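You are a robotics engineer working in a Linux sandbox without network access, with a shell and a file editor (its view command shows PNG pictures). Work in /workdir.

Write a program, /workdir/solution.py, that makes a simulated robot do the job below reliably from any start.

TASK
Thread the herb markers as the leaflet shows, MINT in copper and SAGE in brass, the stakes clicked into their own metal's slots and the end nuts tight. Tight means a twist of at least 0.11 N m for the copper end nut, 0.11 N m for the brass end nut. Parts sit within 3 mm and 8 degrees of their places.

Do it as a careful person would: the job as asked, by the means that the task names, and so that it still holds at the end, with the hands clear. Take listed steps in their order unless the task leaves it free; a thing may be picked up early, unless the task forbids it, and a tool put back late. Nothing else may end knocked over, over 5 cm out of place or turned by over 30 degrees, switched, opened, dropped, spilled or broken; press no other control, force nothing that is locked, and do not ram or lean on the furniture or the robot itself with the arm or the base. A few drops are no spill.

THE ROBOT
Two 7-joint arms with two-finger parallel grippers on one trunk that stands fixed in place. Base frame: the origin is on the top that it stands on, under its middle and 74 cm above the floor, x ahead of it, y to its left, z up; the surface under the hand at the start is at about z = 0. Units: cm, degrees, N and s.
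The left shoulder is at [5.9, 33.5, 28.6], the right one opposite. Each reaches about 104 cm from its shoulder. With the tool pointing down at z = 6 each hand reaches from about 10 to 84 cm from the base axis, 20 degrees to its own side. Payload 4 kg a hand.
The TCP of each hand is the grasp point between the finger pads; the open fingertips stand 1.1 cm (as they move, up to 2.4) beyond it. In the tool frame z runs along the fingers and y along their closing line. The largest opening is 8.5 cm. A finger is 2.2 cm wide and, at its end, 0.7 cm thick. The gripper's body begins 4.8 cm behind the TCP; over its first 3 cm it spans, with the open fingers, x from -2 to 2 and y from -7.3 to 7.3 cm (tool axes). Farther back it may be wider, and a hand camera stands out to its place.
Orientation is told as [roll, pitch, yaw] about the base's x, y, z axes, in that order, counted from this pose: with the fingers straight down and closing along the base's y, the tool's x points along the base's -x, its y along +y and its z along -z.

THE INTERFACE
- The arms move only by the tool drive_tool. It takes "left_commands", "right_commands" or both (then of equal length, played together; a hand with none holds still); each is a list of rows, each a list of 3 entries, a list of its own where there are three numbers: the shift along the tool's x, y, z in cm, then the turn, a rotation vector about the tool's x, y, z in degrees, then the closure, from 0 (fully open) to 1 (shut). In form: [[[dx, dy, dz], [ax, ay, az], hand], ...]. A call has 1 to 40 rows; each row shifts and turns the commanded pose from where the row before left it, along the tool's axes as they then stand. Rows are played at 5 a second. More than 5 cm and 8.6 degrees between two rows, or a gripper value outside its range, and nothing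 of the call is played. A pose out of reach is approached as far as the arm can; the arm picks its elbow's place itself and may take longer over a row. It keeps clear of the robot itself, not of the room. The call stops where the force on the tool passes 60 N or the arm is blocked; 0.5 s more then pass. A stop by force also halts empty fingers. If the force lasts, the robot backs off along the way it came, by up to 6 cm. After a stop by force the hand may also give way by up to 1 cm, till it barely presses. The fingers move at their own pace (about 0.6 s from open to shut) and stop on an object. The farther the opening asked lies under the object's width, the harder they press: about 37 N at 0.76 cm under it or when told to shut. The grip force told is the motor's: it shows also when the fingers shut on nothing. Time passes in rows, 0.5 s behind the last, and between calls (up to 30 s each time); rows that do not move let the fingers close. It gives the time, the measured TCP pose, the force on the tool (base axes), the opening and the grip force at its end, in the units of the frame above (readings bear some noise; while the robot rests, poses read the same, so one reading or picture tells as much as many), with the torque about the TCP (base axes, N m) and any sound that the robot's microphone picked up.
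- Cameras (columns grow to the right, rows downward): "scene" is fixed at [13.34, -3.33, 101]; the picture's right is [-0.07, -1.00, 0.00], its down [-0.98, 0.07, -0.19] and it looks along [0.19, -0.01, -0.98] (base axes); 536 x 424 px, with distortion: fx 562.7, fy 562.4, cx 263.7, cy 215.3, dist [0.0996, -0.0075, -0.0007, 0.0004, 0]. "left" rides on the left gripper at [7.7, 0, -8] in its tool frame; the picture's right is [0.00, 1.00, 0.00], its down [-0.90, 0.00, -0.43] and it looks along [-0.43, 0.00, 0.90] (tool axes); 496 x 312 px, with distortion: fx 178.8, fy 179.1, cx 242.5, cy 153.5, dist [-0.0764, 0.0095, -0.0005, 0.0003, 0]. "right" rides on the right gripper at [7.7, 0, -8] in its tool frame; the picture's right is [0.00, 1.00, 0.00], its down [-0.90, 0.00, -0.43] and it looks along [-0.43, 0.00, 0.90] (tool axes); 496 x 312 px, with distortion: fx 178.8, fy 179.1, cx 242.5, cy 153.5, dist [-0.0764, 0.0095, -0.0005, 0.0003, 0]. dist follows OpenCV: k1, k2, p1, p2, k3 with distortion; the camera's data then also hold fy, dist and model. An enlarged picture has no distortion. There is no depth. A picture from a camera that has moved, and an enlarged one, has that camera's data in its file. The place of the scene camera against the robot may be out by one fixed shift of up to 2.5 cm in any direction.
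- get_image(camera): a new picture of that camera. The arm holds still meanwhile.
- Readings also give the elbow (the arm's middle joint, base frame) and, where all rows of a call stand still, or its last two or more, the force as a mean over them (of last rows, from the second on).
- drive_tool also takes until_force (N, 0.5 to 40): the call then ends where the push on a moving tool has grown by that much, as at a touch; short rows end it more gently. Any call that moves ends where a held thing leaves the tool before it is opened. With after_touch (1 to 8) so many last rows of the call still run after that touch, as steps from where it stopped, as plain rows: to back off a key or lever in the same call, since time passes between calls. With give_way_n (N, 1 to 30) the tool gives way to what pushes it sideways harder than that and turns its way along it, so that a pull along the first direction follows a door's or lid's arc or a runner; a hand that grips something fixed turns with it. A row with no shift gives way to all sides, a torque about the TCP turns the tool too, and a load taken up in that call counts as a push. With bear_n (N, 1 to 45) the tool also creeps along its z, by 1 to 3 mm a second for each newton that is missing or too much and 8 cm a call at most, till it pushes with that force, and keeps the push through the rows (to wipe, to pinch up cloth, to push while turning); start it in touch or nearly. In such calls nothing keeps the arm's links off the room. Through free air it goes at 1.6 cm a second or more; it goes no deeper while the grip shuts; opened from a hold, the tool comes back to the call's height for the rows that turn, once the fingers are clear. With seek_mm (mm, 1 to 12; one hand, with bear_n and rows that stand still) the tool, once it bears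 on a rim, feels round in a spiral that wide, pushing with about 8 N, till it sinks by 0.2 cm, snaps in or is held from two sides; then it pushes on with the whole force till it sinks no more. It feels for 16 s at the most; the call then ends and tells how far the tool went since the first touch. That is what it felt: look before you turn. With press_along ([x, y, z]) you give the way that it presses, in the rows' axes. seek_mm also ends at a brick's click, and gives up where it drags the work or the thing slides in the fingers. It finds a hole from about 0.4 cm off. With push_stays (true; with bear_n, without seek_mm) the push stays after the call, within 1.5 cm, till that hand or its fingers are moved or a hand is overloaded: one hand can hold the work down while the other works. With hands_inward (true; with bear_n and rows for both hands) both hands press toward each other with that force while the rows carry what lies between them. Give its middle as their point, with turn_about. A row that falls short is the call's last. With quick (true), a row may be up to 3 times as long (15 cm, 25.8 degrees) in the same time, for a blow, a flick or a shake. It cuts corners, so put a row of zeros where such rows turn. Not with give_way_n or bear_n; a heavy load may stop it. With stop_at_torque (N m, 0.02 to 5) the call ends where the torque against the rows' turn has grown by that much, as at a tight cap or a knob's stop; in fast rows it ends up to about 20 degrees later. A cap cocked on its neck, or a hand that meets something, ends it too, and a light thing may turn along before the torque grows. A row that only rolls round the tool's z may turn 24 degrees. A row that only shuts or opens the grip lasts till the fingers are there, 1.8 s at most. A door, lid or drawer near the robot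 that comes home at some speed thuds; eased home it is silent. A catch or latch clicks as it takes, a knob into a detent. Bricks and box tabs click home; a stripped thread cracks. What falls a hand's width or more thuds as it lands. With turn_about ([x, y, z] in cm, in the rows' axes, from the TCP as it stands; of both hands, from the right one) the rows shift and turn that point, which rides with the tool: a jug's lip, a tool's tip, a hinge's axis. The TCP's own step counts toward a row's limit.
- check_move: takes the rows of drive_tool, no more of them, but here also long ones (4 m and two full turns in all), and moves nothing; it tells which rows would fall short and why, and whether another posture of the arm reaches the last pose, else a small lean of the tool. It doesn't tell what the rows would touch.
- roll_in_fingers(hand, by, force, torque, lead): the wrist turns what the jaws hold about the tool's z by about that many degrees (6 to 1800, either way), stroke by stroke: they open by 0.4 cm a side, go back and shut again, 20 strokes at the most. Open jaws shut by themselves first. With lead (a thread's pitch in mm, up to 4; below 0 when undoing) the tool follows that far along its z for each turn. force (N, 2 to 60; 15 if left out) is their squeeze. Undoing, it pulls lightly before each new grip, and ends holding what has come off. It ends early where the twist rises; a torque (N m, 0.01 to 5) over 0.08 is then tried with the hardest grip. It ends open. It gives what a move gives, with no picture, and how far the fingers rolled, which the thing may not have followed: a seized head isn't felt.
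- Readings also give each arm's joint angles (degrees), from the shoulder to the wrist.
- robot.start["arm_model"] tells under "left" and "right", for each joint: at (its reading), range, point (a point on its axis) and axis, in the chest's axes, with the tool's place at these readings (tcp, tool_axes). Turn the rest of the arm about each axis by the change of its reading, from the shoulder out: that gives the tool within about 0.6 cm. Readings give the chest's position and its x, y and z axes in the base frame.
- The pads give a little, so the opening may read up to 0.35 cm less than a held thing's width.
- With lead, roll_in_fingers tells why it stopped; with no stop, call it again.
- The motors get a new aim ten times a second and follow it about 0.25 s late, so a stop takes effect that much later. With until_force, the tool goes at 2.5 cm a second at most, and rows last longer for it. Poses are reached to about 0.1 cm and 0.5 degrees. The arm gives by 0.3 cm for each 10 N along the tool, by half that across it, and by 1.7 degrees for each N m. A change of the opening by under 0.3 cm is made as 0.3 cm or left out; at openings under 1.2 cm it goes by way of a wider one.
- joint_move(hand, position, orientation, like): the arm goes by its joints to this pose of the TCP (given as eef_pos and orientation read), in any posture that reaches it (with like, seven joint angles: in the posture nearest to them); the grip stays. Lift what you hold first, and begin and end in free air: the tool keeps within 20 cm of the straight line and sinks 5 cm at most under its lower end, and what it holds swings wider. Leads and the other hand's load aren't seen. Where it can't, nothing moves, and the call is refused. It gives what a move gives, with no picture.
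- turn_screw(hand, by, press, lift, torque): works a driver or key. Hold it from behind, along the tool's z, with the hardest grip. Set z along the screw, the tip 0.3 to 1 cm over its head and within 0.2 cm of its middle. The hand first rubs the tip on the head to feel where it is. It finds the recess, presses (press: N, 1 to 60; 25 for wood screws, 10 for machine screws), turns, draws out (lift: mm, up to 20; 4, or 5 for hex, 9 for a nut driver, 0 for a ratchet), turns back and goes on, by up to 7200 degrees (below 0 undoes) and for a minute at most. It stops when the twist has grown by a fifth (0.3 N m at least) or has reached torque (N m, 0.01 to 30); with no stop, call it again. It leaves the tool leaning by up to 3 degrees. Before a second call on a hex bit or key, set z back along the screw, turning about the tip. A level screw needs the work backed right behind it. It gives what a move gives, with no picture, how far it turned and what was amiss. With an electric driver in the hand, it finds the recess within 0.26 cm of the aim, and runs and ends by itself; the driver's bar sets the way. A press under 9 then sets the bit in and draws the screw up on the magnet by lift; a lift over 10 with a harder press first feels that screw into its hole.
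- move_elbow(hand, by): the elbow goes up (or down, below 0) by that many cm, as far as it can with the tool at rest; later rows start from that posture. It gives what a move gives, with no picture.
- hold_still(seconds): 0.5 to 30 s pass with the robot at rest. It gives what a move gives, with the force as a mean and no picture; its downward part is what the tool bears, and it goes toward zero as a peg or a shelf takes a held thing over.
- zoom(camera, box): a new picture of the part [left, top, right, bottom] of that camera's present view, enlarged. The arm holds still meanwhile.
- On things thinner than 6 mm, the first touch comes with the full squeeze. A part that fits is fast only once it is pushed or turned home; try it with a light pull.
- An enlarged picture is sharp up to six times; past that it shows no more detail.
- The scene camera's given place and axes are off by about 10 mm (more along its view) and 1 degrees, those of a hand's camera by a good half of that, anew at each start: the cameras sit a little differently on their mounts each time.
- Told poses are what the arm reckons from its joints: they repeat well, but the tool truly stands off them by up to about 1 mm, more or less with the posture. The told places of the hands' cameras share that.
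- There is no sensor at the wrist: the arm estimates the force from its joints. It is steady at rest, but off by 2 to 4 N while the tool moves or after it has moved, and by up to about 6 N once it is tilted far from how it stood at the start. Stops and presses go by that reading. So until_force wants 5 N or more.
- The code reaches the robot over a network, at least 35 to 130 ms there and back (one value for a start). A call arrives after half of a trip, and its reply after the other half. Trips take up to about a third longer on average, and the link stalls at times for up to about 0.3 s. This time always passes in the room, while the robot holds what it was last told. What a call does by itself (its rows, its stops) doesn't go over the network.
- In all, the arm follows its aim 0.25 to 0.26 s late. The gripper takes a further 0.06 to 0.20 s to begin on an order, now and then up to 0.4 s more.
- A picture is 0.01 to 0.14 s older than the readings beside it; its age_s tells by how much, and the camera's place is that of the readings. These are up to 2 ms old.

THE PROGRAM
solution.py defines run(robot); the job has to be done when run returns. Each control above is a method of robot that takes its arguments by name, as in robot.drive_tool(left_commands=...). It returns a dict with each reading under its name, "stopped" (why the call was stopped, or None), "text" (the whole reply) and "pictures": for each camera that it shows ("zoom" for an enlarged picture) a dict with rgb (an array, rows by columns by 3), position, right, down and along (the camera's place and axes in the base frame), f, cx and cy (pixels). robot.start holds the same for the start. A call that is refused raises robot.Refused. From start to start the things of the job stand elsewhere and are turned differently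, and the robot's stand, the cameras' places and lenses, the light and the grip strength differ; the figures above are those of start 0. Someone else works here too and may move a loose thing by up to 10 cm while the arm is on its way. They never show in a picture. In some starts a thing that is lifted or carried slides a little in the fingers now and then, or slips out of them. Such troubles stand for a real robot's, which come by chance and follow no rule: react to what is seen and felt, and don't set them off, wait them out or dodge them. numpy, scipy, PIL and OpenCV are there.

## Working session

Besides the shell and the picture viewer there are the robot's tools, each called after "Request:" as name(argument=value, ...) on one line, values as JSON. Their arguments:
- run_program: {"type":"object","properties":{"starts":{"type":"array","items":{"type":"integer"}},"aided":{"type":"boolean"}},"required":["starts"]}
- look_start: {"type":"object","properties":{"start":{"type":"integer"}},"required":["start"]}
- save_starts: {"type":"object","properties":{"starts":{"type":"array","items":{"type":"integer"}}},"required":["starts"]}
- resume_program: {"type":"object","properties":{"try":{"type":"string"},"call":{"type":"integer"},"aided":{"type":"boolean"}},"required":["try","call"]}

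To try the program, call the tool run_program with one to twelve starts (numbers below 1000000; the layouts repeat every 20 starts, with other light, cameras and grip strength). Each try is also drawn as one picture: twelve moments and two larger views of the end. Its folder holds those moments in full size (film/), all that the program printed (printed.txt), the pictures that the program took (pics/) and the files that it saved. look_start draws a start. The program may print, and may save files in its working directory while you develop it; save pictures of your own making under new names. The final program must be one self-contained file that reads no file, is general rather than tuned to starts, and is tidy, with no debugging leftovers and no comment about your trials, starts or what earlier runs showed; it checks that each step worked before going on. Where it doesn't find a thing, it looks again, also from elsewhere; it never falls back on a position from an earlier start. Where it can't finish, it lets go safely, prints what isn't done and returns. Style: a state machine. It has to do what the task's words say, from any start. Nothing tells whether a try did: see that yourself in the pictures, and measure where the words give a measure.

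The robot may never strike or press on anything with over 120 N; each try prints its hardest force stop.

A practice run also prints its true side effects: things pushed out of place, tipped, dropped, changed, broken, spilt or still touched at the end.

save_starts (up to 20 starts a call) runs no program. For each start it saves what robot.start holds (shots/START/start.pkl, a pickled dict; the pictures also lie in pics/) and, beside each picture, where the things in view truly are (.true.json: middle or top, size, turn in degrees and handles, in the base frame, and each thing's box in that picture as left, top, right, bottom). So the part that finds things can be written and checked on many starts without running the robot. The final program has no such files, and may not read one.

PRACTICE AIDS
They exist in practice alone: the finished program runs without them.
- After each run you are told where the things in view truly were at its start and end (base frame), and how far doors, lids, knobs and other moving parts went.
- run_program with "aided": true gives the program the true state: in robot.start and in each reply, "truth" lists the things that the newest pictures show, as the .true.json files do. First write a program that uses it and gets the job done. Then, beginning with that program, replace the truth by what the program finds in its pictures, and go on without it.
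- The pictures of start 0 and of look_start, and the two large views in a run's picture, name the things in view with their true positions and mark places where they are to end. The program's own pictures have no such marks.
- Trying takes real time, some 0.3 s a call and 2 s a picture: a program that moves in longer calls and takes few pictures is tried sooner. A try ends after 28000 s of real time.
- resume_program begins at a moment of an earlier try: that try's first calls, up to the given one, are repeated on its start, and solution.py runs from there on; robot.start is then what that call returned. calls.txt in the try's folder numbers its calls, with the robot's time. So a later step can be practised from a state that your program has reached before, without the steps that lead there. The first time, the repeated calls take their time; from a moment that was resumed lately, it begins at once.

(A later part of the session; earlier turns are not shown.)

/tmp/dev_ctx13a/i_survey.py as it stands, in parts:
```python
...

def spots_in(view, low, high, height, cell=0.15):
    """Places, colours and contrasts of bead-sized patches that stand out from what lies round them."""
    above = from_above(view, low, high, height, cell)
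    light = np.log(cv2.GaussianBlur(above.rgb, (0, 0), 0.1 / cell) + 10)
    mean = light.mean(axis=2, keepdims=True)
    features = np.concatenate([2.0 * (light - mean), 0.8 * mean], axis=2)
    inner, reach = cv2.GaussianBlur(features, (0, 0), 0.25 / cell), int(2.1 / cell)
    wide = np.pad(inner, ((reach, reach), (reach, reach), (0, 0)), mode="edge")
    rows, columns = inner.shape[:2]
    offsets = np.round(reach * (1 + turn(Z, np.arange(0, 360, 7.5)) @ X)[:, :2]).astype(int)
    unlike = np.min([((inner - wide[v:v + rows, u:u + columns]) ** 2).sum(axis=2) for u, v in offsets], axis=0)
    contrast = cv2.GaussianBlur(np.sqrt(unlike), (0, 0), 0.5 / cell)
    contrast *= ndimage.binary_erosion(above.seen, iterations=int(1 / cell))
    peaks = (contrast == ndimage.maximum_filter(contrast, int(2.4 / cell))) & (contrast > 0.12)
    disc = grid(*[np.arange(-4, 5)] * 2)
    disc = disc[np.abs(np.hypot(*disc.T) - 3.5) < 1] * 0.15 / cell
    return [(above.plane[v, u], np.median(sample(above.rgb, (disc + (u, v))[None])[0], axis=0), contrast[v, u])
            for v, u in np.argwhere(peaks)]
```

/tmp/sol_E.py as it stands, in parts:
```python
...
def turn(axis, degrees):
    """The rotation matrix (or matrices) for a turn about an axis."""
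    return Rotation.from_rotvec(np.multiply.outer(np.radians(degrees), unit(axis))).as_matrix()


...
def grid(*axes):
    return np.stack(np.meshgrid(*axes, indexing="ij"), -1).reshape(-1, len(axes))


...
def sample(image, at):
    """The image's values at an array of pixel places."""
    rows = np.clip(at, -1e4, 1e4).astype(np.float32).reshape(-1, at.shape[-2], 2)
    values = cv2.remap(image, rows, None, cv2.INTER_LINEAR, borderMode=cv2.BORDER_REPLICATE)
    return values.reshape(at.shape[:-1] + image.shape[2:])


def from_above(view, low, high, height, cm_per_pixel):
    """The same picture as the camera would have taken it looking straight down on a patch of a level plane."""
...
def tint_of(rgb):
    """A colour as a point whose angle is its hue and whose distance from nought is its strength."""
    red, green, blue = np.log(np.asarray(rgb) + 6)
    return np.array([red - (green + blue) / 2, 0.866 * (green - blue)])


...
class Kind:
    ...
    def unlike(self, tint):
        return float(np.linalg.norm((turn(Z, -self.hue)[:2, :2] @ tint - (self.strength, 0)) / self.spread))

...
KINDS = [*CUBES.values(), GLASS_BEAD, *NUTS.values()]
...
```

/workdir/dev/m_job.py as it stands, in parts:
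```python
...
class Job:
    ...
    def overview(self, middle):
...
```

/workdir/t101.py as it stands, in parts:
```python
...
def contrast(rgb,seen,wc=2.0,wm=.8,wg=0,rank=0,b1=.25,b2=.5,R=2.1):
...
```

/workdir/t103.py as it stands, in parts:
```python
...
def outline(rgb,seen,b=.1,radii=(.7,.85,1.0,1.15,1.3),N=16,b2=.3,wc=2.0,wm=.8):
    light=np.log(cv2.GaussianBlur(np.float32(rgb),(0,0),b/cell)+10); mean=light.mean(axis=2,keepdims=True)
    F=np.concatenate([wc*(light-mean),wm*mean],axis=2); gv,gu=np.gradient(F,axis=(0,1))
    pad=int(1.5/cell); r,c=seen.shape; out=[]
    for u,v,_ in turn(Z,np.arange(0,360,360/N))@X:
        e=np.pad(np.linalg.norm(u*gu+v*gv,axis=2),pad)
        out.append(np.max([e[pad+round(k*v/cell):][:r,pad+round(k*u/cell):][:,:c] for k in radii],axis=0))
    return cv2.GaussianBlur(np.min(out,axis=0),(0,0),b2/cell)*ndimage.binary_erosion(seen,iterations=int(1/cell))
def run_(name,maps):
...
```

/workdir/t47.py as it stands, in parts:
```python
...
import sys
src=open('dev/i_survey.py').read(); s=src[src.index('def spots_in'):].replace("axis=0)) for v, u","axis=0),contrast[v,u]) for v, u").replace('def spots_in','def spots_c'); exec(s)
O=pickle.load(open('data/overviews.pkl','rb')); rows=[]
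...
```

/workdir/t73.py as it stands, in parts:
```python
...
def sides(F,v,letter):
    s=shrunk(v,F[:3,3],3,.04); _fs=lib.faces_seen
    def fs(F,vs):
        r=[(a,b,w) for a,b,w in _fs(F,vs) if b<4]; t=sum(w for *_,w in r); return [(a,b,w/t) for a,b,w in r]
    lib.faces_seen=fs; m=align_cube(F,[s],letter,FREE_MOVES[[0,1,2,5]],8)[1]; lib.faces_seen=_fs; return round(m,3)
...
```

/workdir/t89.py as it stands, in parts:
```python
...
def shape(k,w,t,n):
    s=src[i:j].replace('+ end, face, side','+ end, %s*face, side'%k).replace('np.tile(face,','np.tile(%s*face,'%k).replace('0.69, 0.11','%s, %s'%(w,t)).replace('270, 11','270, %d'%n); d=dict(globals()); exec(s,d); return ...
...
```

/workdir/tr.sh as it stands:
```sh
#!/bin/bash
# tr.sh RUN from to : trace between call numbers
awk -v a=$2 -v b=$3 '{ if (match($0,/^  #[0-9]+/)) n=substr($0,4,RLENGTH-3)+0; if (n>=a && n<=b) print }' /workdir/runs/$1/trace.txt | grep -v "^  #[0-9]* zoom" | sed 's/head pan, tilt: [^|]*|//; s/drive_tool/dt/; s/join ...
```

```bash
cd /workdir && cat > t104.py <<'E'
from t103 import *
K={k.name:k for k in KINDS}
disc=grid(*[np.arange(-4,5)]*2); disc=disc[np.abs(np.hypot(*disc.T)-3.5)<1]
def loc(name,maps):
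    err=[];un=[]
    for o,C in zip(O,maps):
        C=np.float32(C); pk=np.argwhere((C==ndimage.maximum_filter(C,int(2.4/cell)))&(C>.01)); P=o['corner']+pk[:,:1]*o['dv']+pk[:,1:]*o['du']
        inside=ndimage.binary_erosion(o['seen'],iterations=int(2.5/cell))
        for nm,p in o['parts']:
            q=p+.3*Z; q=q+(o['place']-q)*(1.6-q[2])/(o['place'][2]-q[2]); d=np.linalg.norm((P-q)[:,:2],axis=1)
            v,u=int(round((q-o['corner'])@o['dv']/cell**2)),int(round((q-o['corner'])@o['du']/cell**2))
            if 0<=v<C.shape[0] and 0<=u<C.shape[1] and inside[v,u] and d.min()<2:
                v,u=pk[d.argmin()]; err.append(d.min()); un.append(K[nm].unlike(tint_of(np.median(sample(np.float32(o['rgb']),(disc+(u,v))[None])[0],axis=0))))
    print(name,len(err),'err',np.percentile(err,[50,90,99,100]),'unlike',np.percentile(un,[50,90,97,99,100]),flush=True)
for o in O: o['base']=np.float16(contrast(o['rgb'],o['seen']))
B=[o['base'] for o in O]; loc('base',B)
for kw in (dict(),dict(b2=.45),dict(radii=(.75,.9,1.05,1.2)),dict(radii=(.7,.85,1,1.15,1.3,1.45),b2=.4),dict(N=24,b2=.4)):
    L=[np.float16(outline(o['rgb'],o['seen'],**kw)) for o in O]; print(kw); loc(' outline',L); run_(' outline',L)
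    S=[np.float32(b)+8*np.float32(l) for b,l in zip(B,L)]; loc(' sum8',S); run_(' sum8',S); del S
E
time python3 t104.py
```

```text
base 895 err [0.17 0.41 0.86 1.76] unlike [0.62 1.3  1.73 2.16 3.21]
{}
 outline 895 err [0.17 0.34 0.59 1.14] unlike [0.62 1.35 1.78 2.11 2.38]
 outline glass [6 7 7 7 7 7 7 8] med 0.10 others [7 8 8 8 8 9] 0.5: 0.052 0,0 | 1: 0.041 0,0 | 2: 0.033 0,0 | 3: 0.027 0,0 | 5: 0.023 0,0
 sum8 895 err [0.16 0.32 0.54 1.14] unlike [0.62 1.32 1.73 2.03 2.38]
 sum8 glass [61 62 65 73 79 80 81 82] med 1.07 others [ 75  96 100 111 113 113] 0.5: 0.553 0,0 | 1: 0.471 0,0 | 2: 0.354 0,0 | 3: 0.294 0,0 | 5: 0.238 0,0
{'b2': 0.45}
 outline 895 err [0.17 0.34 0.54 1.74] unlike [0.61 1.35 1.73 2.1  2.38]
 outline glass [4 5 5 5 5 5 5 5] med 0.07 others [0 6 6 6 7 7] 0.5: 0.044 1,1 | 1: 0.034 0,1 | 2: 0.027 0,1 | 3: 0.023 0,1 | 5: 0.020 0,1
 sum8 895 err [0.16 0.33 0.54 1.01] unlike [0.62 1.3  1.7  2.02 2.38]
 sum8 glass [48 48 48 61 62 62 63 63] med 0.80 others [65 82 84 95 95 96] 0.5: 0.488 3,0 | 1: 0.406 0,0 | 2: 0.313 0,0 | 3: 0.255 0,0 | 5: 0.210 0,0
{'radii': (0.75, 0.9, 1.05, 1.2)}
 outline 894 err [0.16 0.33 0.61 1.16] unlike [0.62 1.36 1.78 2.15 3.16]
 outline glass [5 5 5 6 6 6 6 6] med 0.08 others [0 6 6 6 6 6] 0.5: 0.042 0,1 | 1: 0.035 0,1 | 2: 0.028 0,1 | 3: 0.024 0,1 | 5: 0.020 0,1
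 sum8 895 err [0.15 0.32 0.5  0.61] unlike [0.62 1.33 1.75 2.11 2.38]
 sum8 glass [52 55 56 66 67 67 68 71] med 0.88 others [66 79 81 86 91 92] 0.5: 0.491 0,0 | 1: 0.412 0,0 | 2: 0.316 0,0 | 3: 0.267 0,0 | 5: 0.218 0,0
{'radii': (0.7, 0.85, 1, 1.15, 1.3, 1.45), 'b2': 0.4}
 outline 895 err [0.16 0.32 0.49 1.74] unlike [0.61 1.32 1.73 2.08 2.38]
 outline glass [5 5 5 6 6 6 6 6] med 0.08 others [0 6 7 8 8 8] 0.5: 0.048 0,1 | 1: 0.038 0,1 | 2: 0.029 0,1 | 3: 0.025 0,1 | 5: 0.022 0,1
 sum8 895 err [0.16 0.32 0.54 1.14] unlike [0.61 1.28 1.68 2.   2.38]
 sum8 glass [52 52 53 65 68 68 69 69] med 0.90 others [ 69  91 101 103 107 108] 0.5: 0.544 3,0 | 1: 0.433 0,0 | 2: 0.331 0,0 | 3: 0.272 0,0 | 5: 0.224 0,0
{'N': 24, 'b2': 0.4}
 outline 895 err [0.17 0.34 0.55 1.74] unlike [0.62 1.36 1.76 2.14 2.38]
 outline glass [4 5 5 5 5 5 5 6] med 0.07 others [0 6 6 6 6 6] 0.5: 0.043 0,1 | 1: 0.033 0,1 | 2: 0.025 0,1 | 3: 0.022 0,1 | 5: 0.019 0,1
 sum8 895 err [0.16 0.33 0.54 1.14] unlike [0.61 1.3  1.7  2.03 2.38]
 sum8 glass [48 48 49 63 63 64 64 65] med 0.83 others [64 79 86 95 96 96] 0.5: 0.480 2,0 | 1: 0.396 0,0 | 2: 0.287 0,0 | 3: 0.247 0,0 | 5: 0.206 0,0
real	2m26.538s
user	2m21.462s
sys	0m3.148s
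```

```bash
cd /workdir && cp -r dev /tmp/dev_ctx14a && cat ed.py && python3 - <<'E'
s=open('dev/i_survey.py').read()
a=s.index('def spots_in(')
new='''def beside(image, offset):
    """The image with each pixel replaced by the one that lies so many columns and rows from it."""
    return cv2.warpAffine(image, np.column_stack([np.eye(2), np.round(offset)]), image.shape[1::-1],
                          flags=cv2.WARP_INVERSE_MAP, borderMode=cv2.BORDER_REPLICATE)


def bead_contrast(rgb, cell):
    """How far each place in a picture from above is unlike all round it, and closed in by an edge on all sides."""
    light = np.log(cv2.GaussianBlur(rgb, (0, 0), 0.1 / cell) + 10)
    mean = light.mean(axis=2, keepdims=True)
    features = np.concatenate([2.0 * (light - mean), 0.8 * mean], axis=2)
    inner, slopes = cv2.GaussianBlur(features, (0, 0), 0.25 / cell), np.gradient(features, axis=(1, 0))
    ways, unlike, closed = turn(Z, np.arange(0, 360, 7.5))[:, :2, 0], np.inf, np.inf
    for way in ways:
        unlike = np.minimum(unlike, np.linalg.norm(inner - beside(inner, 2.1 / cell * way), axis=2))
    for way in ways[::3]:
        edge = np.linalg.norm(np.tensordot(way, slopes, 1), axis=2)
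        closed = np.minimum(closed, np.max([beside(edge, far / cell * way) for far in np.linspace(0.7, 1.3, 5)], 0))
    return cv2.GaussianBlur(unlike, (0, 0), 0.5 / cell) / 3 + cv2.GaussianBlur(closed, (0, 0), 0.3 / cell) * 0.4 / cell


def spots_in(view, low, high, height, cell=0.15):
    """Places, colours and contrasts of the bead-sized patches in an overview."""
    above = from_above(view, low, high, height, cell)
    contrast = bead_contrast(above.rgb, cell) * ndimage.binary_erosion(above.seen, iterations=int(1 / cell))
    peaks = (contrast == ndimage.maximum_filter(contrast, int(2.4 / cell))) & (contrast > 0.125)
    disc = grid(*[np.arange(-4, 5)] * 2)
    disc = disc[np.abs(np.hypot(*disc.T) - 3.5) < 1] * 0.15 / cell
    return [(above.plane[v, u], np.median(sample(above.rgb, (disc + (u, v))[None])[0], axis=0), contrast[v, u])
            for v, u in np.argwhere(peaks)]
'''
open('dev/i_survey.py','w').write(s[:a]+new)
E
cat > t105.py <<'E'
from t103 import *
import time
for o in O: o['base']=np.float16(contrast(o['rgb'],o['seen']))
t=time.time(); S=[np.float32(bead_contrast(np.float32(o['rgb']),.15)*ndimage.binary_erosion(o['seen'],iterations=6)) for o in O]; print((time.time()-t)/len(O))
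run_('new',S)
E
python3 t105.py; awk 'length>120' dev/i_survey.py
```

```text
def edit(name,*pairs):
    p=f'/workdir/dev/{name}.py'; s=open(p).read()
    for a,b in zip(pairs[::2],pairs[1::2]):
        assert s.count(a)==1,(name,s.count(a),a[:80]); s=s.replace(a,b)
    open(p,'w').write(s)
def between(name,a,b,new):
    p=f'/workdir/dev/{name}.py'; s=open(p).read(); i=s.index(a); j=s.index(b,i) if b else len(s)
    open(p,'w').write(s[:i]+new+s[j:])
0.37188683675997186
new glass [20 21 22 24 26 27 27 27] med 0.36 others [25 32 33 37 38 38] 0.5: 0.184 0,0 | 1: 0.157 0,0 | 2: 0.118 0,0 | 3: 0.097 0,0 | 5: 0.079 0,0
```

```bash
cd /workdir && ./tr.sh 039_start119 147 168 210; echo; ./tr.sh 039_start126 169 192 210
```

```text
  #147 t=378 dt right  -> [ 30.29 -13.43  23.76] z[-0.09  0.01 -1.  ] yaw 171 gap 2.99 F[-0.6  0.8  0. ] 
    track_jig: moved 0.04083719249411695 share 0.89 [ 28.4  -11.96   7.4 ] z[ 0. -0.  1.] head -173.7
    on_axis: share 0.66 letter None off [-0.01  0.    0.01 -0.02 -0.05 -0.  ] 
== NEXT_STEP after #149 t=378 : glass bead on the brass stake
== FIND_PART after #149 t=378 : glass bead on the brass stake
  #150 t=381 jm right  -> [ 19.38 -38.56  14.39] z[-0.5   0.   -0.87] yaw -180 gap 2.99 F[ 2.2 -0.8  0.4] 
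  #152 t=383 dt right  -> [ 19.45 -24.56  14.4 ] z[-0.5  -0.   -0.87] yaw -180 gap 2.99 F[ 2.4 -0.4 -1.6] 
    recognise: [ 16.23 -31.57   1.7 ] floors [0.0, 0.8] -> glass bead [ 16.04 -31.81   0.58] z[ 0. -0.  1.] head -0.0 level True 
  cpu 5.0
== FIND_PART after #153 t=383 : glass bead on the brass stake
== PICK_PART after #153 t=383 : glass bead on the brass stake
    plan_grasp: right None
  #154 t=396 jm right  -> [ 40.01 -39.99  32.  ] z[ 0.  0. -1.] yaw 120 gap 2.99 F[ 1.3 -1.1 -1.3] 
    plan_grasp: left None
  SETBACK there is no way to grasp the glass bead
  cpu 15.9
== RECOVER after #154 t=396 : glass bead on the brass stake
== SEARCH after #154 t=396 : glass bead on the brass stake
  #155 t=417 jm right  -> [ 25.81 -31.85  35.67] z[-0.19  0.   -0.98] yaw -0 gap 2.99 F[ 1.4  1.  -0.9] 
    track_jig: moved 0.18859454071899728 share 0.89 [ 28.34 -12.13   7.4 ] z[ 0. -0.  1.] head -173.8
    take_in: stakes {} spots (38,13 A ) (37,8 T ) (37,35 co) (35,1 E ) (33,40 S ) (33,42 S ) (32,11 O ) (32,5 R ) (28,13 G ) (26,26 S ) (25,19 M ) (23,4 N ) (40,-51 T ) (38,-45 A ) (30,-52 gl) (21,-17 R ) (17,-
== FIND_PART after #156 t=417 : glass bead on the brass stake
  #157 t=422 jm right  -> [ 22.73 -24.82  11.82] z[-0.26 -0.   -0.97] yaw 0 gap 2.99 F[ 2.5 -2.1 -0.7] 
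  #159 t=424 dt right  -> [ 22.73 -38.81  11.84] z[-0.26  0.   -0.97] yaw 0 gap 2.99 F[ 2.7 -0.5 -0.5] 
    recognise: [ 16.04 -31.81   0.6 ] floors [0.0, 0.8] -> glass bead [ 16.01 -31.77   0.58] z[0. 0. 1.] head -0.0 level True 
  cpu 4.8
== FIND_PART after #160 t=424 : glass bead on the brass stake
== PICK_PART after #160 t=424 : glass bead on the brass stake
    plan_grasp: right cost 7.9 tool z[-0.5   0.   -0.87] y[-0. -1.  0.] opening 3.4 held [0.7  0.   2.11] z[-0.5  -0.   -0.87]
  #161 t=435 dt right  -> [ 22.73 -38.76  11.85] z[-0.26  0.   -0.97] yaw -0 gap 3.4 F[ 2.6 -0.2 -0.4] 
  #162 t=444 jm right  -> [ 19.49 -31.81   7.96] z[-0.5   0.   -0.87] yaw 180 gap 3.4 F[ 3.  -0.5  0.4] 
    follow: share 0.73 moved [ 0.06 -0.05  0.  ] -0.0 
  #164 t=445 dt right  -> [ 17.63 -31.77   4.89] z[-0.5   0.   -0.87] yaw 180 gap 3.4 F[ 4.3 -1.5  1.4] 
  #165 t=447 dt right {'until_force': 6.0} -> [ 16.5  -31.79   2.78] z[-0.5   0.   -0.87] yaw 180 gap 3.4 F[ 2.9 -0.7 -1.3] 
  #166 t=448 dt right  -> [ 16.5  -31.79   2.78] z[-0.5   0.   -0.87] yaw 180 gap 1.73 F[ 2.9 -0.8 -1.2] 
    in_fingers: agree 0.65 held [0.69 0.04 2.11] z[-0.5   0.   -0.87] change [-0.01  0.04  0.  ] 0.0 
  #168 t=449 dt right  -> [ 16.52 -31.85   9.76] z[-0.5   0.   -0.87] yaw 180 gap 1.73 F[-0.2  1.3 -2.8] 
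  cpu 5.8
== SET_DOWN after #168 t=449 : glass bead on the brass stake

  #169 t=394 jm right  -> [35.1  -0.12 25.99] z[ 0.05  0.11 -0.99] yaw -27 gap 2.99 F[-0.5  1.1 -0.8] 
  #170 t=396 jm right  -> [ 41.86 -36.79  14.25] z[ 0.  0. -1.] yaw -45 gap 2.99 F[0.  2.6 0.9] 
  #172 t=398 dt right  -> [ 31.91 -46.62  14.25] z[ 0.  0. -1.] yaw -45 gap 2.99 F[-1.3  4.1  3.2] 
    recognise: [ 34.36 -39.15   1.7 ] floors [0.8] -> glass bead [ 34.7  -39.31   1.48] z[0. 0. 1.] head 0.0 level True 
  cpu 4.4
== FIND_PART after #173 t=398 : glass bead on the brass stake
== PICK_PART after #173 t=398 : glass bead on the brass stake
    plan_grasp: right cost 0.1 tool z[-0. -0. -1.] y[ 0.26  0.97 -0.  ] opening 3.4 held [0.   0.   2.11] z[ 0.  0. -1.]
  #174 t=403 dt right  -> [ 31.95 -46.58  14.26] z[ 0.  0. -1.] yaw -45 gap 3.38 F[-1.   4.2  3.1] 
  #175 t=405 jm right  -> [ 34.69 -39.36   9.48] z[ 0. -0. -1.] yaw -15 gap 3.38 F[1.8 0.7 1.1] 
    follow: share 0.77 moved [-0.03 -0.05  0.  ] 0.0 
  #177 t=406 dt right  -> [ 34.68 -39.26   5.9 ] z[ 0.  0. -1.] yaw -15 gap 3.38 F[-1.   2.1  0.6] 
  #178 t=407 dt right {'until_force': 6.0} -> [ 34.68 -39.35   3.48] z[ 0.  0. -1.] yaw -15 gap 3.38 F[-0.6  0.4  2.1] 
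  #179 t=408 dt right  -> [ 34.67 -39.35   3.48] z[ 0.  0. -1.] yaw -15 gap 0.0 F[-0.7  0.4  1.9] 
  SETBACK the fingers did not close on it
== RECOVER after #179 t=408 : glass bead on the brass stake
  #180 t=410 dt right  -> [ 34.67 -39.34   3.48] z[ 0.  0. -1.] yaw -15 gap 2.81 F[-0.6  0.5  2. ] 
  #181 t=411 dt right  -> [ 34.64 -39.36  10.62] z[ 0.  0. -1.] yaw -15 gap 2.81 F[ 1.4  1.3 -1.2] 
== SEARCH after #181 t=411 : glass bead on the brass stake
  #182 t=415 jm right  -> [ 40.54 -35.97  35.72] z[-0.19  0.   -0.98] yaw -0 gap 2.81 F[-1.2  2.3  2.3] 
    take_in: stakes {} spots (42,12 br) (42,41 O ) (38,47 N ) (37,11 R ) (37,16 O ) (34,31 G ) (31,26 T ) (25,14 S ) (25,6 E ) (24,29 A ) (22,15 N ) (42,-39 br) (38,-16 R ) (32,1 R ) (30,-32 co) (34,30 gl) (31,
== FIND_PART after #183 t=415 : glass bead on the brass stake
  #184 t=420 jm right  -> [ 47.34 -33.58  14.26] z[ 0.  0. -1.] yaw -45 gap 2.81 F[-1.5  1.8 -0.1] 
  #186 t=422 dt right  -> [ 37.46 -43.42  14.33] z[ 0.01  0.   -1.  ] yaw -45 gap 2.81 F[ 0.2  1.7 -0.8] 
    recognise: [ 39.9  -35.95   1.7 ] floors [0.8] -> glass bead [ 40.03 -35.93   1.45] z[0. 0. 1.] head 0.0 level True 
  cpu 3.4
== FIND_PART after #187 t=422 : glass bead on the brass stake
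== PICK_PART after #187 t=422 : glass bead on the brass stake
    plan_grasp: right cost 0.1 tool z[-0. -0. -1.] y[ 0.71  0.71 -0.  ] opening 3.4 held [0.   0.   2.11] z[ 0.  0. -1.]
  #188 t=426 dt right  -> [ 37.5  -43.39  14.3 ] z[ 0.  0. -1.] yaw -45 gap 3.49 F[ 0.2  2.  -0.9] 
  #189 t=428 jm right  -> [ 40.05 -35.92   9.48] z[ 0.  0. -1.] yaw -45 gap 3.49 F[2.  1.4 1.2] 
    follow: share 0.75 moved [-0.02 -0.02  0.  ] 0.0 
  #191 t=429 dt right  -> [ 40.04 -35.99   5.86] z[ 0.  0. -1.] yaw -45 gap 3.49 F[0.  1.9 0.8] 
  #192 t=431 dt right {'until_force': 6.0} -> [ 40.02 -35.93   3.55] z[ 0.  0. -1.] yaw -45 gap 3.49 F[-1.   0.8  0.8] 
```

```bash
cd /workdir && grep -nE "^== (CHECK|SQUARE|TIGHTEN|START_NUT)|on_axis" runs/039_start127/trace.txt | cut -c1-150 | tail -26; ./tr.sh 039_start127 455 476 200
```

```text
480:== CHECK after #305 t=640 : T bead on the copper stake
485:    on_axis: share 0.79 letter 0.86 off [-0.02  0.05  0.    0.11  0.19  0.78] 
523:== CHECK after #330 t=669 : G bead on the brass stake
528:    on_axis: share 0.77 letter 0.84 off [ 0.    0.05 -0.08  0.    0.36  1.68] 
595:== CHECK after #374 t=737 : N bead on the copper stake
600:    on_axis: share 0.83 letter 0.95 off [-0.06  0.06  0.14  0.02  0.15  0.91] 
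638:== CHECK after #399 t=767 : A bead on the brass stake
643:    on_axis: share 0.80 letter 0.94 off [-0.05 -0.03  0.13  0.11  0.54  2.07] 
690:== CHECK after #430 t=812 : I bead on the copper stake
695:    on_axis: share 0.71 letter 0.97 off [-0.02 -0.01 -0.06  0.07 -0.14  1.14] 
733:== CHECK after #455 t=841 : S bead on the brass stake
738:    on_axis: share 0.72 letter 0.9 off [-0.01 -0.05  0.03 -0.13  0.23  4.76] 
778:== CHECK after #481 t=875 : M bead on the copper stake
783:    on_axis: share 0.63 letter 0.95 off [ 0.   -0.   -0.03  0.31 -0.    3.33] 
819:== START_NUT after #504 t=912 : copper end nut on the copper stake
823:== CHECK after #507 t=923 : copper end nut on the copper stake
828:    on_axis: share 0.71 letter None off [ 0.01 -0.03  0.47  0.08  0.08 -0.  ] 
829:== TIGHTEN after #510 t=924 : copper end nut on the copper stake
879:== CHECK after #558 t=1173 : copper end nut on the copper stake
884:    on_axis: share 0.70 letter None off [ 0.01 -0.02 -0.03  0.09  0.04 -0.  ] 
912:== START_NUT after #576 t=1206 : brass end nut on the brass stake
916:== CHECK after #579 t=1217 : brass end nut on the brass stake
921:    on_axis: share 0.65 letter None off [-0.01 -0.02  0.5   0.   -0.03 -0.  ] 
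922:== TIGHTEN after #582 t=1218 : brass end nut on the brass stake
974:== CHECK after #632 t=1475 : brass end nut on the brass stake
979:    on_axis: share 0.62 letter None off [0.01 0.02 0.02 0.06 0.14 0.  ] 
  #455 t=841 dt left  -> [35.14 -1.15 24.35] z[ 0.   -0.01 -1.  ] yaw 28 gap 3.04 F[-0.3 -0.7  0.7] 
== CHECK after #455 t=841 : S bead on the brass stake
  #456 t=842 dt left  -> [29.9  -3.94 24.26] z[ 0.   -0.01 -1.  ] yaw 28 gap 3.04 F[-0.2 -0.1 -0.3] 
    track_jig: moved 0.08272334017587318 share 0.86 [39.36  0.68  7.4 ] z[ 0. -0.  1.] head 24.1
    on_axis: share 0.72 letter 0.9 off [-0.01 -0.05  0.03 -0.13  0.23  4.76] 
== NEXT_STEP after #458 t=842 : M bead on the copper stake
== FIND_PART after #458 t=842 : M bead on the copper stake
  #459 t=845 jm left  -> [32.7   2.33 25.28] z[ 0.01  0.   -1.  ] yaw 21 gap 3.04 F[-1.  -0.1  0.4] 
  #460 t=847 jm left  -> [30.96 20.57 14.25] z[-0. -0. -1.] yaw 0 gap 3.04 F[-0.5 -0.7 -0.5] 
  #462 t=849 dt left  -> [30.96  6.49 14.28] z[-0. -0. -1.] yaw 0 gap 3.04 F[-0.7 -0.5 -0.2] 
    recognise: [27.37 13.54  1.7 ] floors [0.0, 0.8] -> M bead [27.65 13.37  1.36] z[-0.45 -0.    0.89] head 57.9 level False 
  cpu 3.6
== FIND_PART after #463 t=849 : M bead on the copper stake
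== PICK_PART after #463 t=849 : M bead on the copper stake
    plan_grasp: left cost 2.2 tool z[ 0.16  0.2  -0.97] y[-0.79  0.62  0.  ] opening 3.4 held [0.   0.   2.21] z[ 0.02  0.   -1.  ]
  #464 t=854 dt left  -> [30.96  6.57 14.3 ] z[-0. -0. -1.] yaw 0 gap 3.44 F[-0.6 -0.4 -0.1] 
  #465 t=858 jm left  -> [26.36 11.73  9.34] z[ 0.16  0.2  -0.97] yaw 52 gap 3.44 F[ 0.2 -0.4  0.2] 
    follow: share 0.72 moved [-0.02  0.03  0.  ] 0.6 
  #467 t=859 dt left  -> [26.89 12.45  5.79] z[ 0.15  0.21 -0.97] yaw 52 gap 3.44 F[ 0.8 -0.6  0.2] 
  #468 t=861 dt left {'until_force': 6.0} -> [27.3  12.95  3.48] z[ 0.15  0.21 -0.97] yaw 52 gap 3.44 F[ 1.  -0.2  0. ] 
  #469 t=862 dt left  -> [27.28 12.95  3.5 ] z[ 0.15  0.21 -0.97] yaw 52 gap 1.8 F[ 0.4 -0.5  0.4] 
    in_fingers: agree 0.79 held [ 0.02 -0.01  1.9 ] z[-0.02  0.   -1.  ] change [ 0.02 -0.01 -0.31] 2.7 
  #471 t=864 dt left  -> [27.28 13.   10.59] z[ 0.16  0.2  -0.97] yaw 52 gap 1.8 F[-0.2  0.6 -1.4] 
== THREAD after #471 t=864 : M bead on the copper stake
  #472 t=866 jm left  -> [39.71  4.3  24.68] z[ 0.03  0.11 -0.99] yaw 103 gap 1.8 F[-0.6  0.5  0.5] 
  #473 t=868 jm left  -> [43.52  2.45 23.56] z[-0.01  0.02 -1.  ] yaw 117 gap 1.8 F[-0.8  0.3  0.9] 
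    track_jig: moved 0.040529122714413834 share 0.85 [39.33  0.66  7.4 ] z[ 0. -0.  1.] head 24.1
    in_fingers: agree 0.84 held [ 0.04 -0.02  1.9 ] z[-0.02  0.   -1.  ] change [ 0.02 -0.    0.  ] 0.0 
  #476 t=869 dt left  -> [43.43  2.49 21.79] z[-0.01  0.02 -1.  ] yaw 117 gap 1.8 F[0.  0.3 0.5] 
    foot go [ 0.01  0.01 11.59] off aim [ 0.    0.01 -0.01] 0.21
```

```bash
cd /workdir && cat t95.py; sed -n 1,175p dev/f_rig.py
```

```text
# graspability of parts lying against obstacles
from off import *
import sys,time
run,call=sys.argv[1],int(sys.argv[2]); N=int(sys.argv[3])
d=pickle.load(open(f'runs/{run}/log.pkl','rb')); call=max(k for k in d['marks'] if k<=call); m=pickle.loads(d['marks'][call]); R=Mock(0)
R.start['arm_model']=d['fixed']['model']; R.st.update(m['readings']); R.start.update(m['readings']); j=Job(R); restore(j,m,d['fixed']); b=j.bench; rig=j.rig
for h in HANDS: rig.park(h)
b.spots=[]; b.publish()
rng=np.random.default_rng(int(sys.argv[4]) if len(sys.argv)>4 else 0)
front=carry(b.leaflet[0].frame,(-10,0,-15.3)); print('leaflet front',front,'jig',tf(b.jig))
def place(where,r):
    g=rng.uniform(0,.8)**2*1.5+r
    if where=='leaflet': p=carry(b.leaflet[0].frame,(-10,rng.uniform(-20,20),-15.3)); n=unit(b.leaflet[0].frame[:3,0]*(1,1,0)); p=p-n*g
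    if where=='jigside': p=carry(b.jig,(rng.uniform(-8,8),rng.choice([-1,1])*(4.6+g),0))
    if where=='jigend': p=carry(b.jig,(rng.choice([-1,1])*(8.9+g),rng.uniform(-4,4),0))
    if where=='ledge': p=carry(b.jig,(rng.uniform(-7,7),rng.choice([-1,1])*(3.2+r),0)); return p*(1,1,0)+.5*Z
    if where=='jigtop': p=carry(b.jig,(rng.uniform(-2,2),rng.uniform(-2,2),0)); return p
    if where=='board':
        s=rng.choice(HANDS); x,y=BOARD_HALVES[s]; p=carry(b.boards[s],(rng.uniform(-x,x),-np.sign(b.boards[s][1,3])*(y+g),0))
    if where=='rail': p=carry(b.boards['right'],(rng.choice([4.5,-5])+rng.choice([-1,1])*(.5+g),rng.uniform(-1,8.5),0)); return p*(1,1,0)+.8*Z
    if where=='trunk': p=np.array([7+g,rng.uniform(-6,6),0])
    return p*(1,1,0)
for where in (sys.argv[5:] or ('leaflet','jigside','jigend','ledge','jigtop','board','rail','trunk')):
    out=[]; t0=time.time()
    for i in range(N):
        kind=[NUTS['copper'],GLASS_BEAD,CUBES['M']][i%3]; yaw=rng.uniform(0,360); lying=rng.random()<.75
        rot=turn(Z,yaw)@(turn(Y,90) if lying else np.eye(3))
        n=X if where in('leaflet','trunk') else b.jig[:3,1] if where in('jigside','ledge') else b.jig[:3,0] if where=='jigend' else Y if where=='board' else X
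        r=float(kind.depth(n@rot))*(.9 if not kind.letter else 1)
        p=place(where,r)+Z*kind.depth(Z@rot)
        if where!='board' and where!='rail' and p[2]<3 and b.edge_distance(p)<1.2: continue
        s=Spot(p,np.zeros(2)); s.kind=kind; s.frame=pose(rot,p); b.spots=[s]; b.publish()
        hand=j.hand_for(p); g=plan_grasp(rig,hand,s) or plan_grasp(rig,OTHER[hand],s)
        out.append(f"{kind.name[0]}{'l' if lying else 'u'}:{'--' if g is None else round(g.cost)}")
    print(where,sum('--' in o for o in out),'/',len(out),' '.join(out),f'{time.time()-t0:.0f}s',flush=True)


# ---------------------------------------------------------------- moving and looking

class Setback(Exception):
    """A step did not work; it may be tried again."""


class Refusal(Setback):
    """The robot would not carry out a call."""


class OutOfReach(Setback):
    """An arm has no pose for what it is to do."""


SWIVELS = np.arange(-50.0, 81.0, 10.0)
NO_LOAD = np.zeros((0, 4))


class Rig:
    """The robot with its last readings, the poses it was told to hold and the things around it."""

    def __init__(self, robot):
        self.robot, self.state = robot, robot.start
        chest = pose(np.array(self.state["chest axes"]).T, self.state["chest position"])
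        self.arms = {h: Arm(self.state["arm_model"][h], chest) for h in HANDS}
        self.eyes = {h: Eye(inverse(self.tool(h)) @ camera_pose(self.state["pictures"][h])) for h in HANDS}
        self.aims = {h: self.tool(h) for h in HANDS}
        self.closures = dict.fromkeys(HANDS, 0.0)
        self.loads = dict.fromkeys(HANDS, NO_LOAD)
        self.met = {h: [] for h in HANDS}
        self.trails = {h: collections.deque(maxlen=12) for h in HANDS}
        self.things, self.screens, self.sounds = {}, [], ""
        self.lenses = {h: self.view(h, self.state["pictures"][h]) for h in HANDS}

    def call(self, name, **arguments):
        try:
            self.state = {**self.state, **getattr(self.robot, name)(**arguments)}
        except self.robot.Refused as refusal:
            raise Refusal(f"{name} was refused: {refusal}") from refusal
        self.sounds += "".join(line for line in self.state["text"].splitlines() if line.startswith("heard"))
        return self.state

    def check_for_drop(self):
        if "left the tool" in str(self.state["stopped"]):
            raise Setback("it has slipped out of the fingers")

    def tool(self, hand):
        turned = Rotation.from_euler("xyz", self.state[f"{hand}_orientation"], degrees=True)
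        return pose(turned.as_matrix() @ DOWN, self.state[f"{hand}_eef_pos"])

    def joints(self, hand):
        return np.array(self.state[f"{hand}_joint angles"], float)

    def gap(self, hand):
        return float(self.state[f"{hand}_finger_gap"])

    def force(self, hand):
        return np.array(self.state[f"{hand}_wrist_force"], float)

    # --- what is in the way

    def robot_blocks(self, hand, with_load=False):
        """The trunk, both arms' feet and the other arm."""
        other = OTHER[hand]
        arm, tool = self.arms[other], self.tool(other)
        elbow, wrist, _ = (a[0] for a in arm.forward(self.joints(other)))
        feet = [Block.capsule(a.shoulder * (1, 1, 0), a.shoulder, 5.5) for a in self.arms.values()]
        limbs = [Block.capsule(arm.shoulder, elbow, 6), Block.capsule(elbow, wrist, 6)]
        gripper = [block.moved(tool) for block in hand_blocks(self.gap(other))]
        return TRUNK + feet + limbs + gripper + self.load_blocks(other) * with_load

    def load_blocks(self, hand):
        return [Block(self.tool(hand) @ pose(place=ball[:3]), (0, 0, 0), ball[3]) for ball in self.loads[hand]]

    def blocks(self, but=()):
        return [block for name, blocks in self.things.items() if name not in but for block in blocks]

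    def hand_room(self, hand, tools, gap=None, but=(), load=None):
        """The least clearance of the hand and its load at each of the tool poses."""
        balls = hand_balls(self.gap(hand) if gap is None else gap)
        balls = place_balls(tools, np.vstack([balls, self.loads[hand] if load is None else load]))
        return np.minimum(clearance(balls, self.blocks(but)), clearance(balls, self.robot_blocks(hand, True)) - 0.3)

    def arm_room(self, hand, joints):
        return clearance(arm_balls(self.arms[hand], joints), self.blocks() + self.robot_blocks(hand))

    def line_room(self, hand, start, goal):
        """The least clearance of the hand on a straight move without a turn."""
        return self.hand_room(hand, np.linspace(start, goal, 9)).min()

    def posture(self, hand, tools):
        """The best joint angles for the first of the poses that serve for all of them, and their cost."""
        arm = self.arms[hand]
        options = np.stack([arm.postures(tool, SWIVELS) for tool in tools])
        slack = arm.slack(options).min(axis=0)
        room = self.arm_room(hand, options.reshape(-1, 7)).reshape(len(tools), -1).min(axis=0)
        jumps = np.abs(options - options[0]).max(axis=(0, 2))
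        lift, twist = options[..., 1].min(axis=0), options[..., 5].min(axis=0)
        fit = (slack >= (10, 6, 10, 2.5, 10, 5, 10)).all(axis=1) & (room > 1) & (jumps < 100) & (twist > 12)
        fit &= carry(tools[0], -arm.links[2] * Z)[0] > -3
        cost = (np.maximum(1 - slack / (30, 20, 30, 10, 30, 20, 40), 0) ** 2).sum(axis=1) * 3
        cost += ((SWIVELS - 25) / 50) ** 2 + np.maximum(1 - room / 6, 0)
        cost += np.maximum(1 - lift / 15, 0) + np.maximum(1 - twist / 35, 0)
        cost += np.abs(options[0] - self.joints(hand)).max(axis=1) / 300
        cost += sum(3 * (np.abs(options - joints)[..., :6].max(axis=2).min(axis=0) < 20) for joints in self.met[hand])
        best = int(np.argmin(np.where(fit, cost, np.inf)))
        return (options[0, best], float(cost[best])) if fit[best] else (None, np.inf)

    def reaches(self, hand, tools):
        return self.posture(hand, tools)[0] is not None

    # --- moves

    def settle(self, hand, aim):
        """Notes the commanded pose: the aim, unless the move was stopped or has ended elsewhere."""
        tool = self.tool(hand)
        near = np.linalg.norm(tool[:3, 3] - aim[:3, 3]) < 0.4 and turn_between(tool, aim) < 2
        self.aims[hand] = aim if near and not self.state["stopped"] else tool

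    def corrected(self, hand, goal):
        """The aim that brings the tool to a goal close by, if it stays as far off its aim as it is now."""
        return self.aims[hand] @ inverse(self.tool(hand)) @ goal

    def drive(self, hand, rows, **options):
        self.call("drive_tool", **{f"{hand}_commands": rows}, **options)

    def rest_rows(self, hand, count):
        return [[[0.0] * 3, [0.0] * 3, self.closures[hand]]] * count

    def glide(self, hand, goal, step=2.5, **options):
        """A straight move; tells whether it got there."""
        start = self.aims[hand]
        shift = goal[:3, 3] - start[:3, 3]
        twist = Rotation.from_matrix(start[:3, :3].T @ goal[:3, :3]).as_rotvec()
        count = int(np.clip(np.ceil(max(np.linalg.norm(shift) / step, np.degrees(np.linalg.norm(twist)) / 6)), 1, 40))
        axes = start[:3, :3] @ Rotation.from_rotvec(np.outer(np.arange(count) / count, twist)).as_matrix()
        self.drive(hand, [[(shift @ a / count).tolist(), np.degrees(twist / count).tolist(), self.closures[hand]]
                          for a in axes], **options)
        self.settle(hand, goal)
        tool = self.tool(hand)
        return not self.state["stopped"] and np.linalg.norm(tool[:3, 3] - goal[:3, 3]) < 0.4

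    def go(self, hand, goal, step=2.5):
        """A straight move through free air; if the arm meets something, it goes back and shuns that posture."""
        start = self.aims[hand]
        if not self.glide(hand, goal, step) and (self.state["stopped"] or not self.glide(hand, goal, step)):
            self.check_for_drop()
            reason = self.state["stopped"] or "out of reach"
            self.met[hand].append(self.joints(hand))
            self.glide(hand, start, step)
            raise Setback(f"the {hand} hand did not get to its goal: {reason}")

    def grip(self, hand, gap):
        self.closures[hand] = float(np.clip(1 - gap / OPEN, 0, 1))
        self.drive(hand, self.rest_rows(hand, 1))
        return self.gap(hand)

    def room(self, hand, joints):
        """The least clearance of the arm, its hand and its load, and the TCP's place, for rows of joint angles."""
        tools = self.arms[hand].forward(joints)[2]
        return np.minimum(self.hand_room(hand, tools), self.arm_room(hand, joints)), tools[:, :3, 3]

    def path_is_free(self, hand, start, end, margin):
        """Whether the joints can turn evenly from one posture to another; near a tight end less room will do."""
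        room, places = self.room(hand, np.linspace(start, end, 8 + int(np.abs(end - start).max() / 2)))
        ramps = [room[k] - 0.3 + np.linalg.norm(places - places[k], axis=1) * margin / 8 for k in (0, -1)]
        return bool((room >= np.minimum(np.minimum(*ramps), margin)).all())

    def waypoints(self, hand, start, end):
        """Free postures for a way: above it, high on the arm's own side, strewn round these, or lately passed."""
        arm = self.arms[hand]
        frames = arm.forward(np.linspace(start, end, 5))[2]
        level = frames[::4, 2, 3].max()
```

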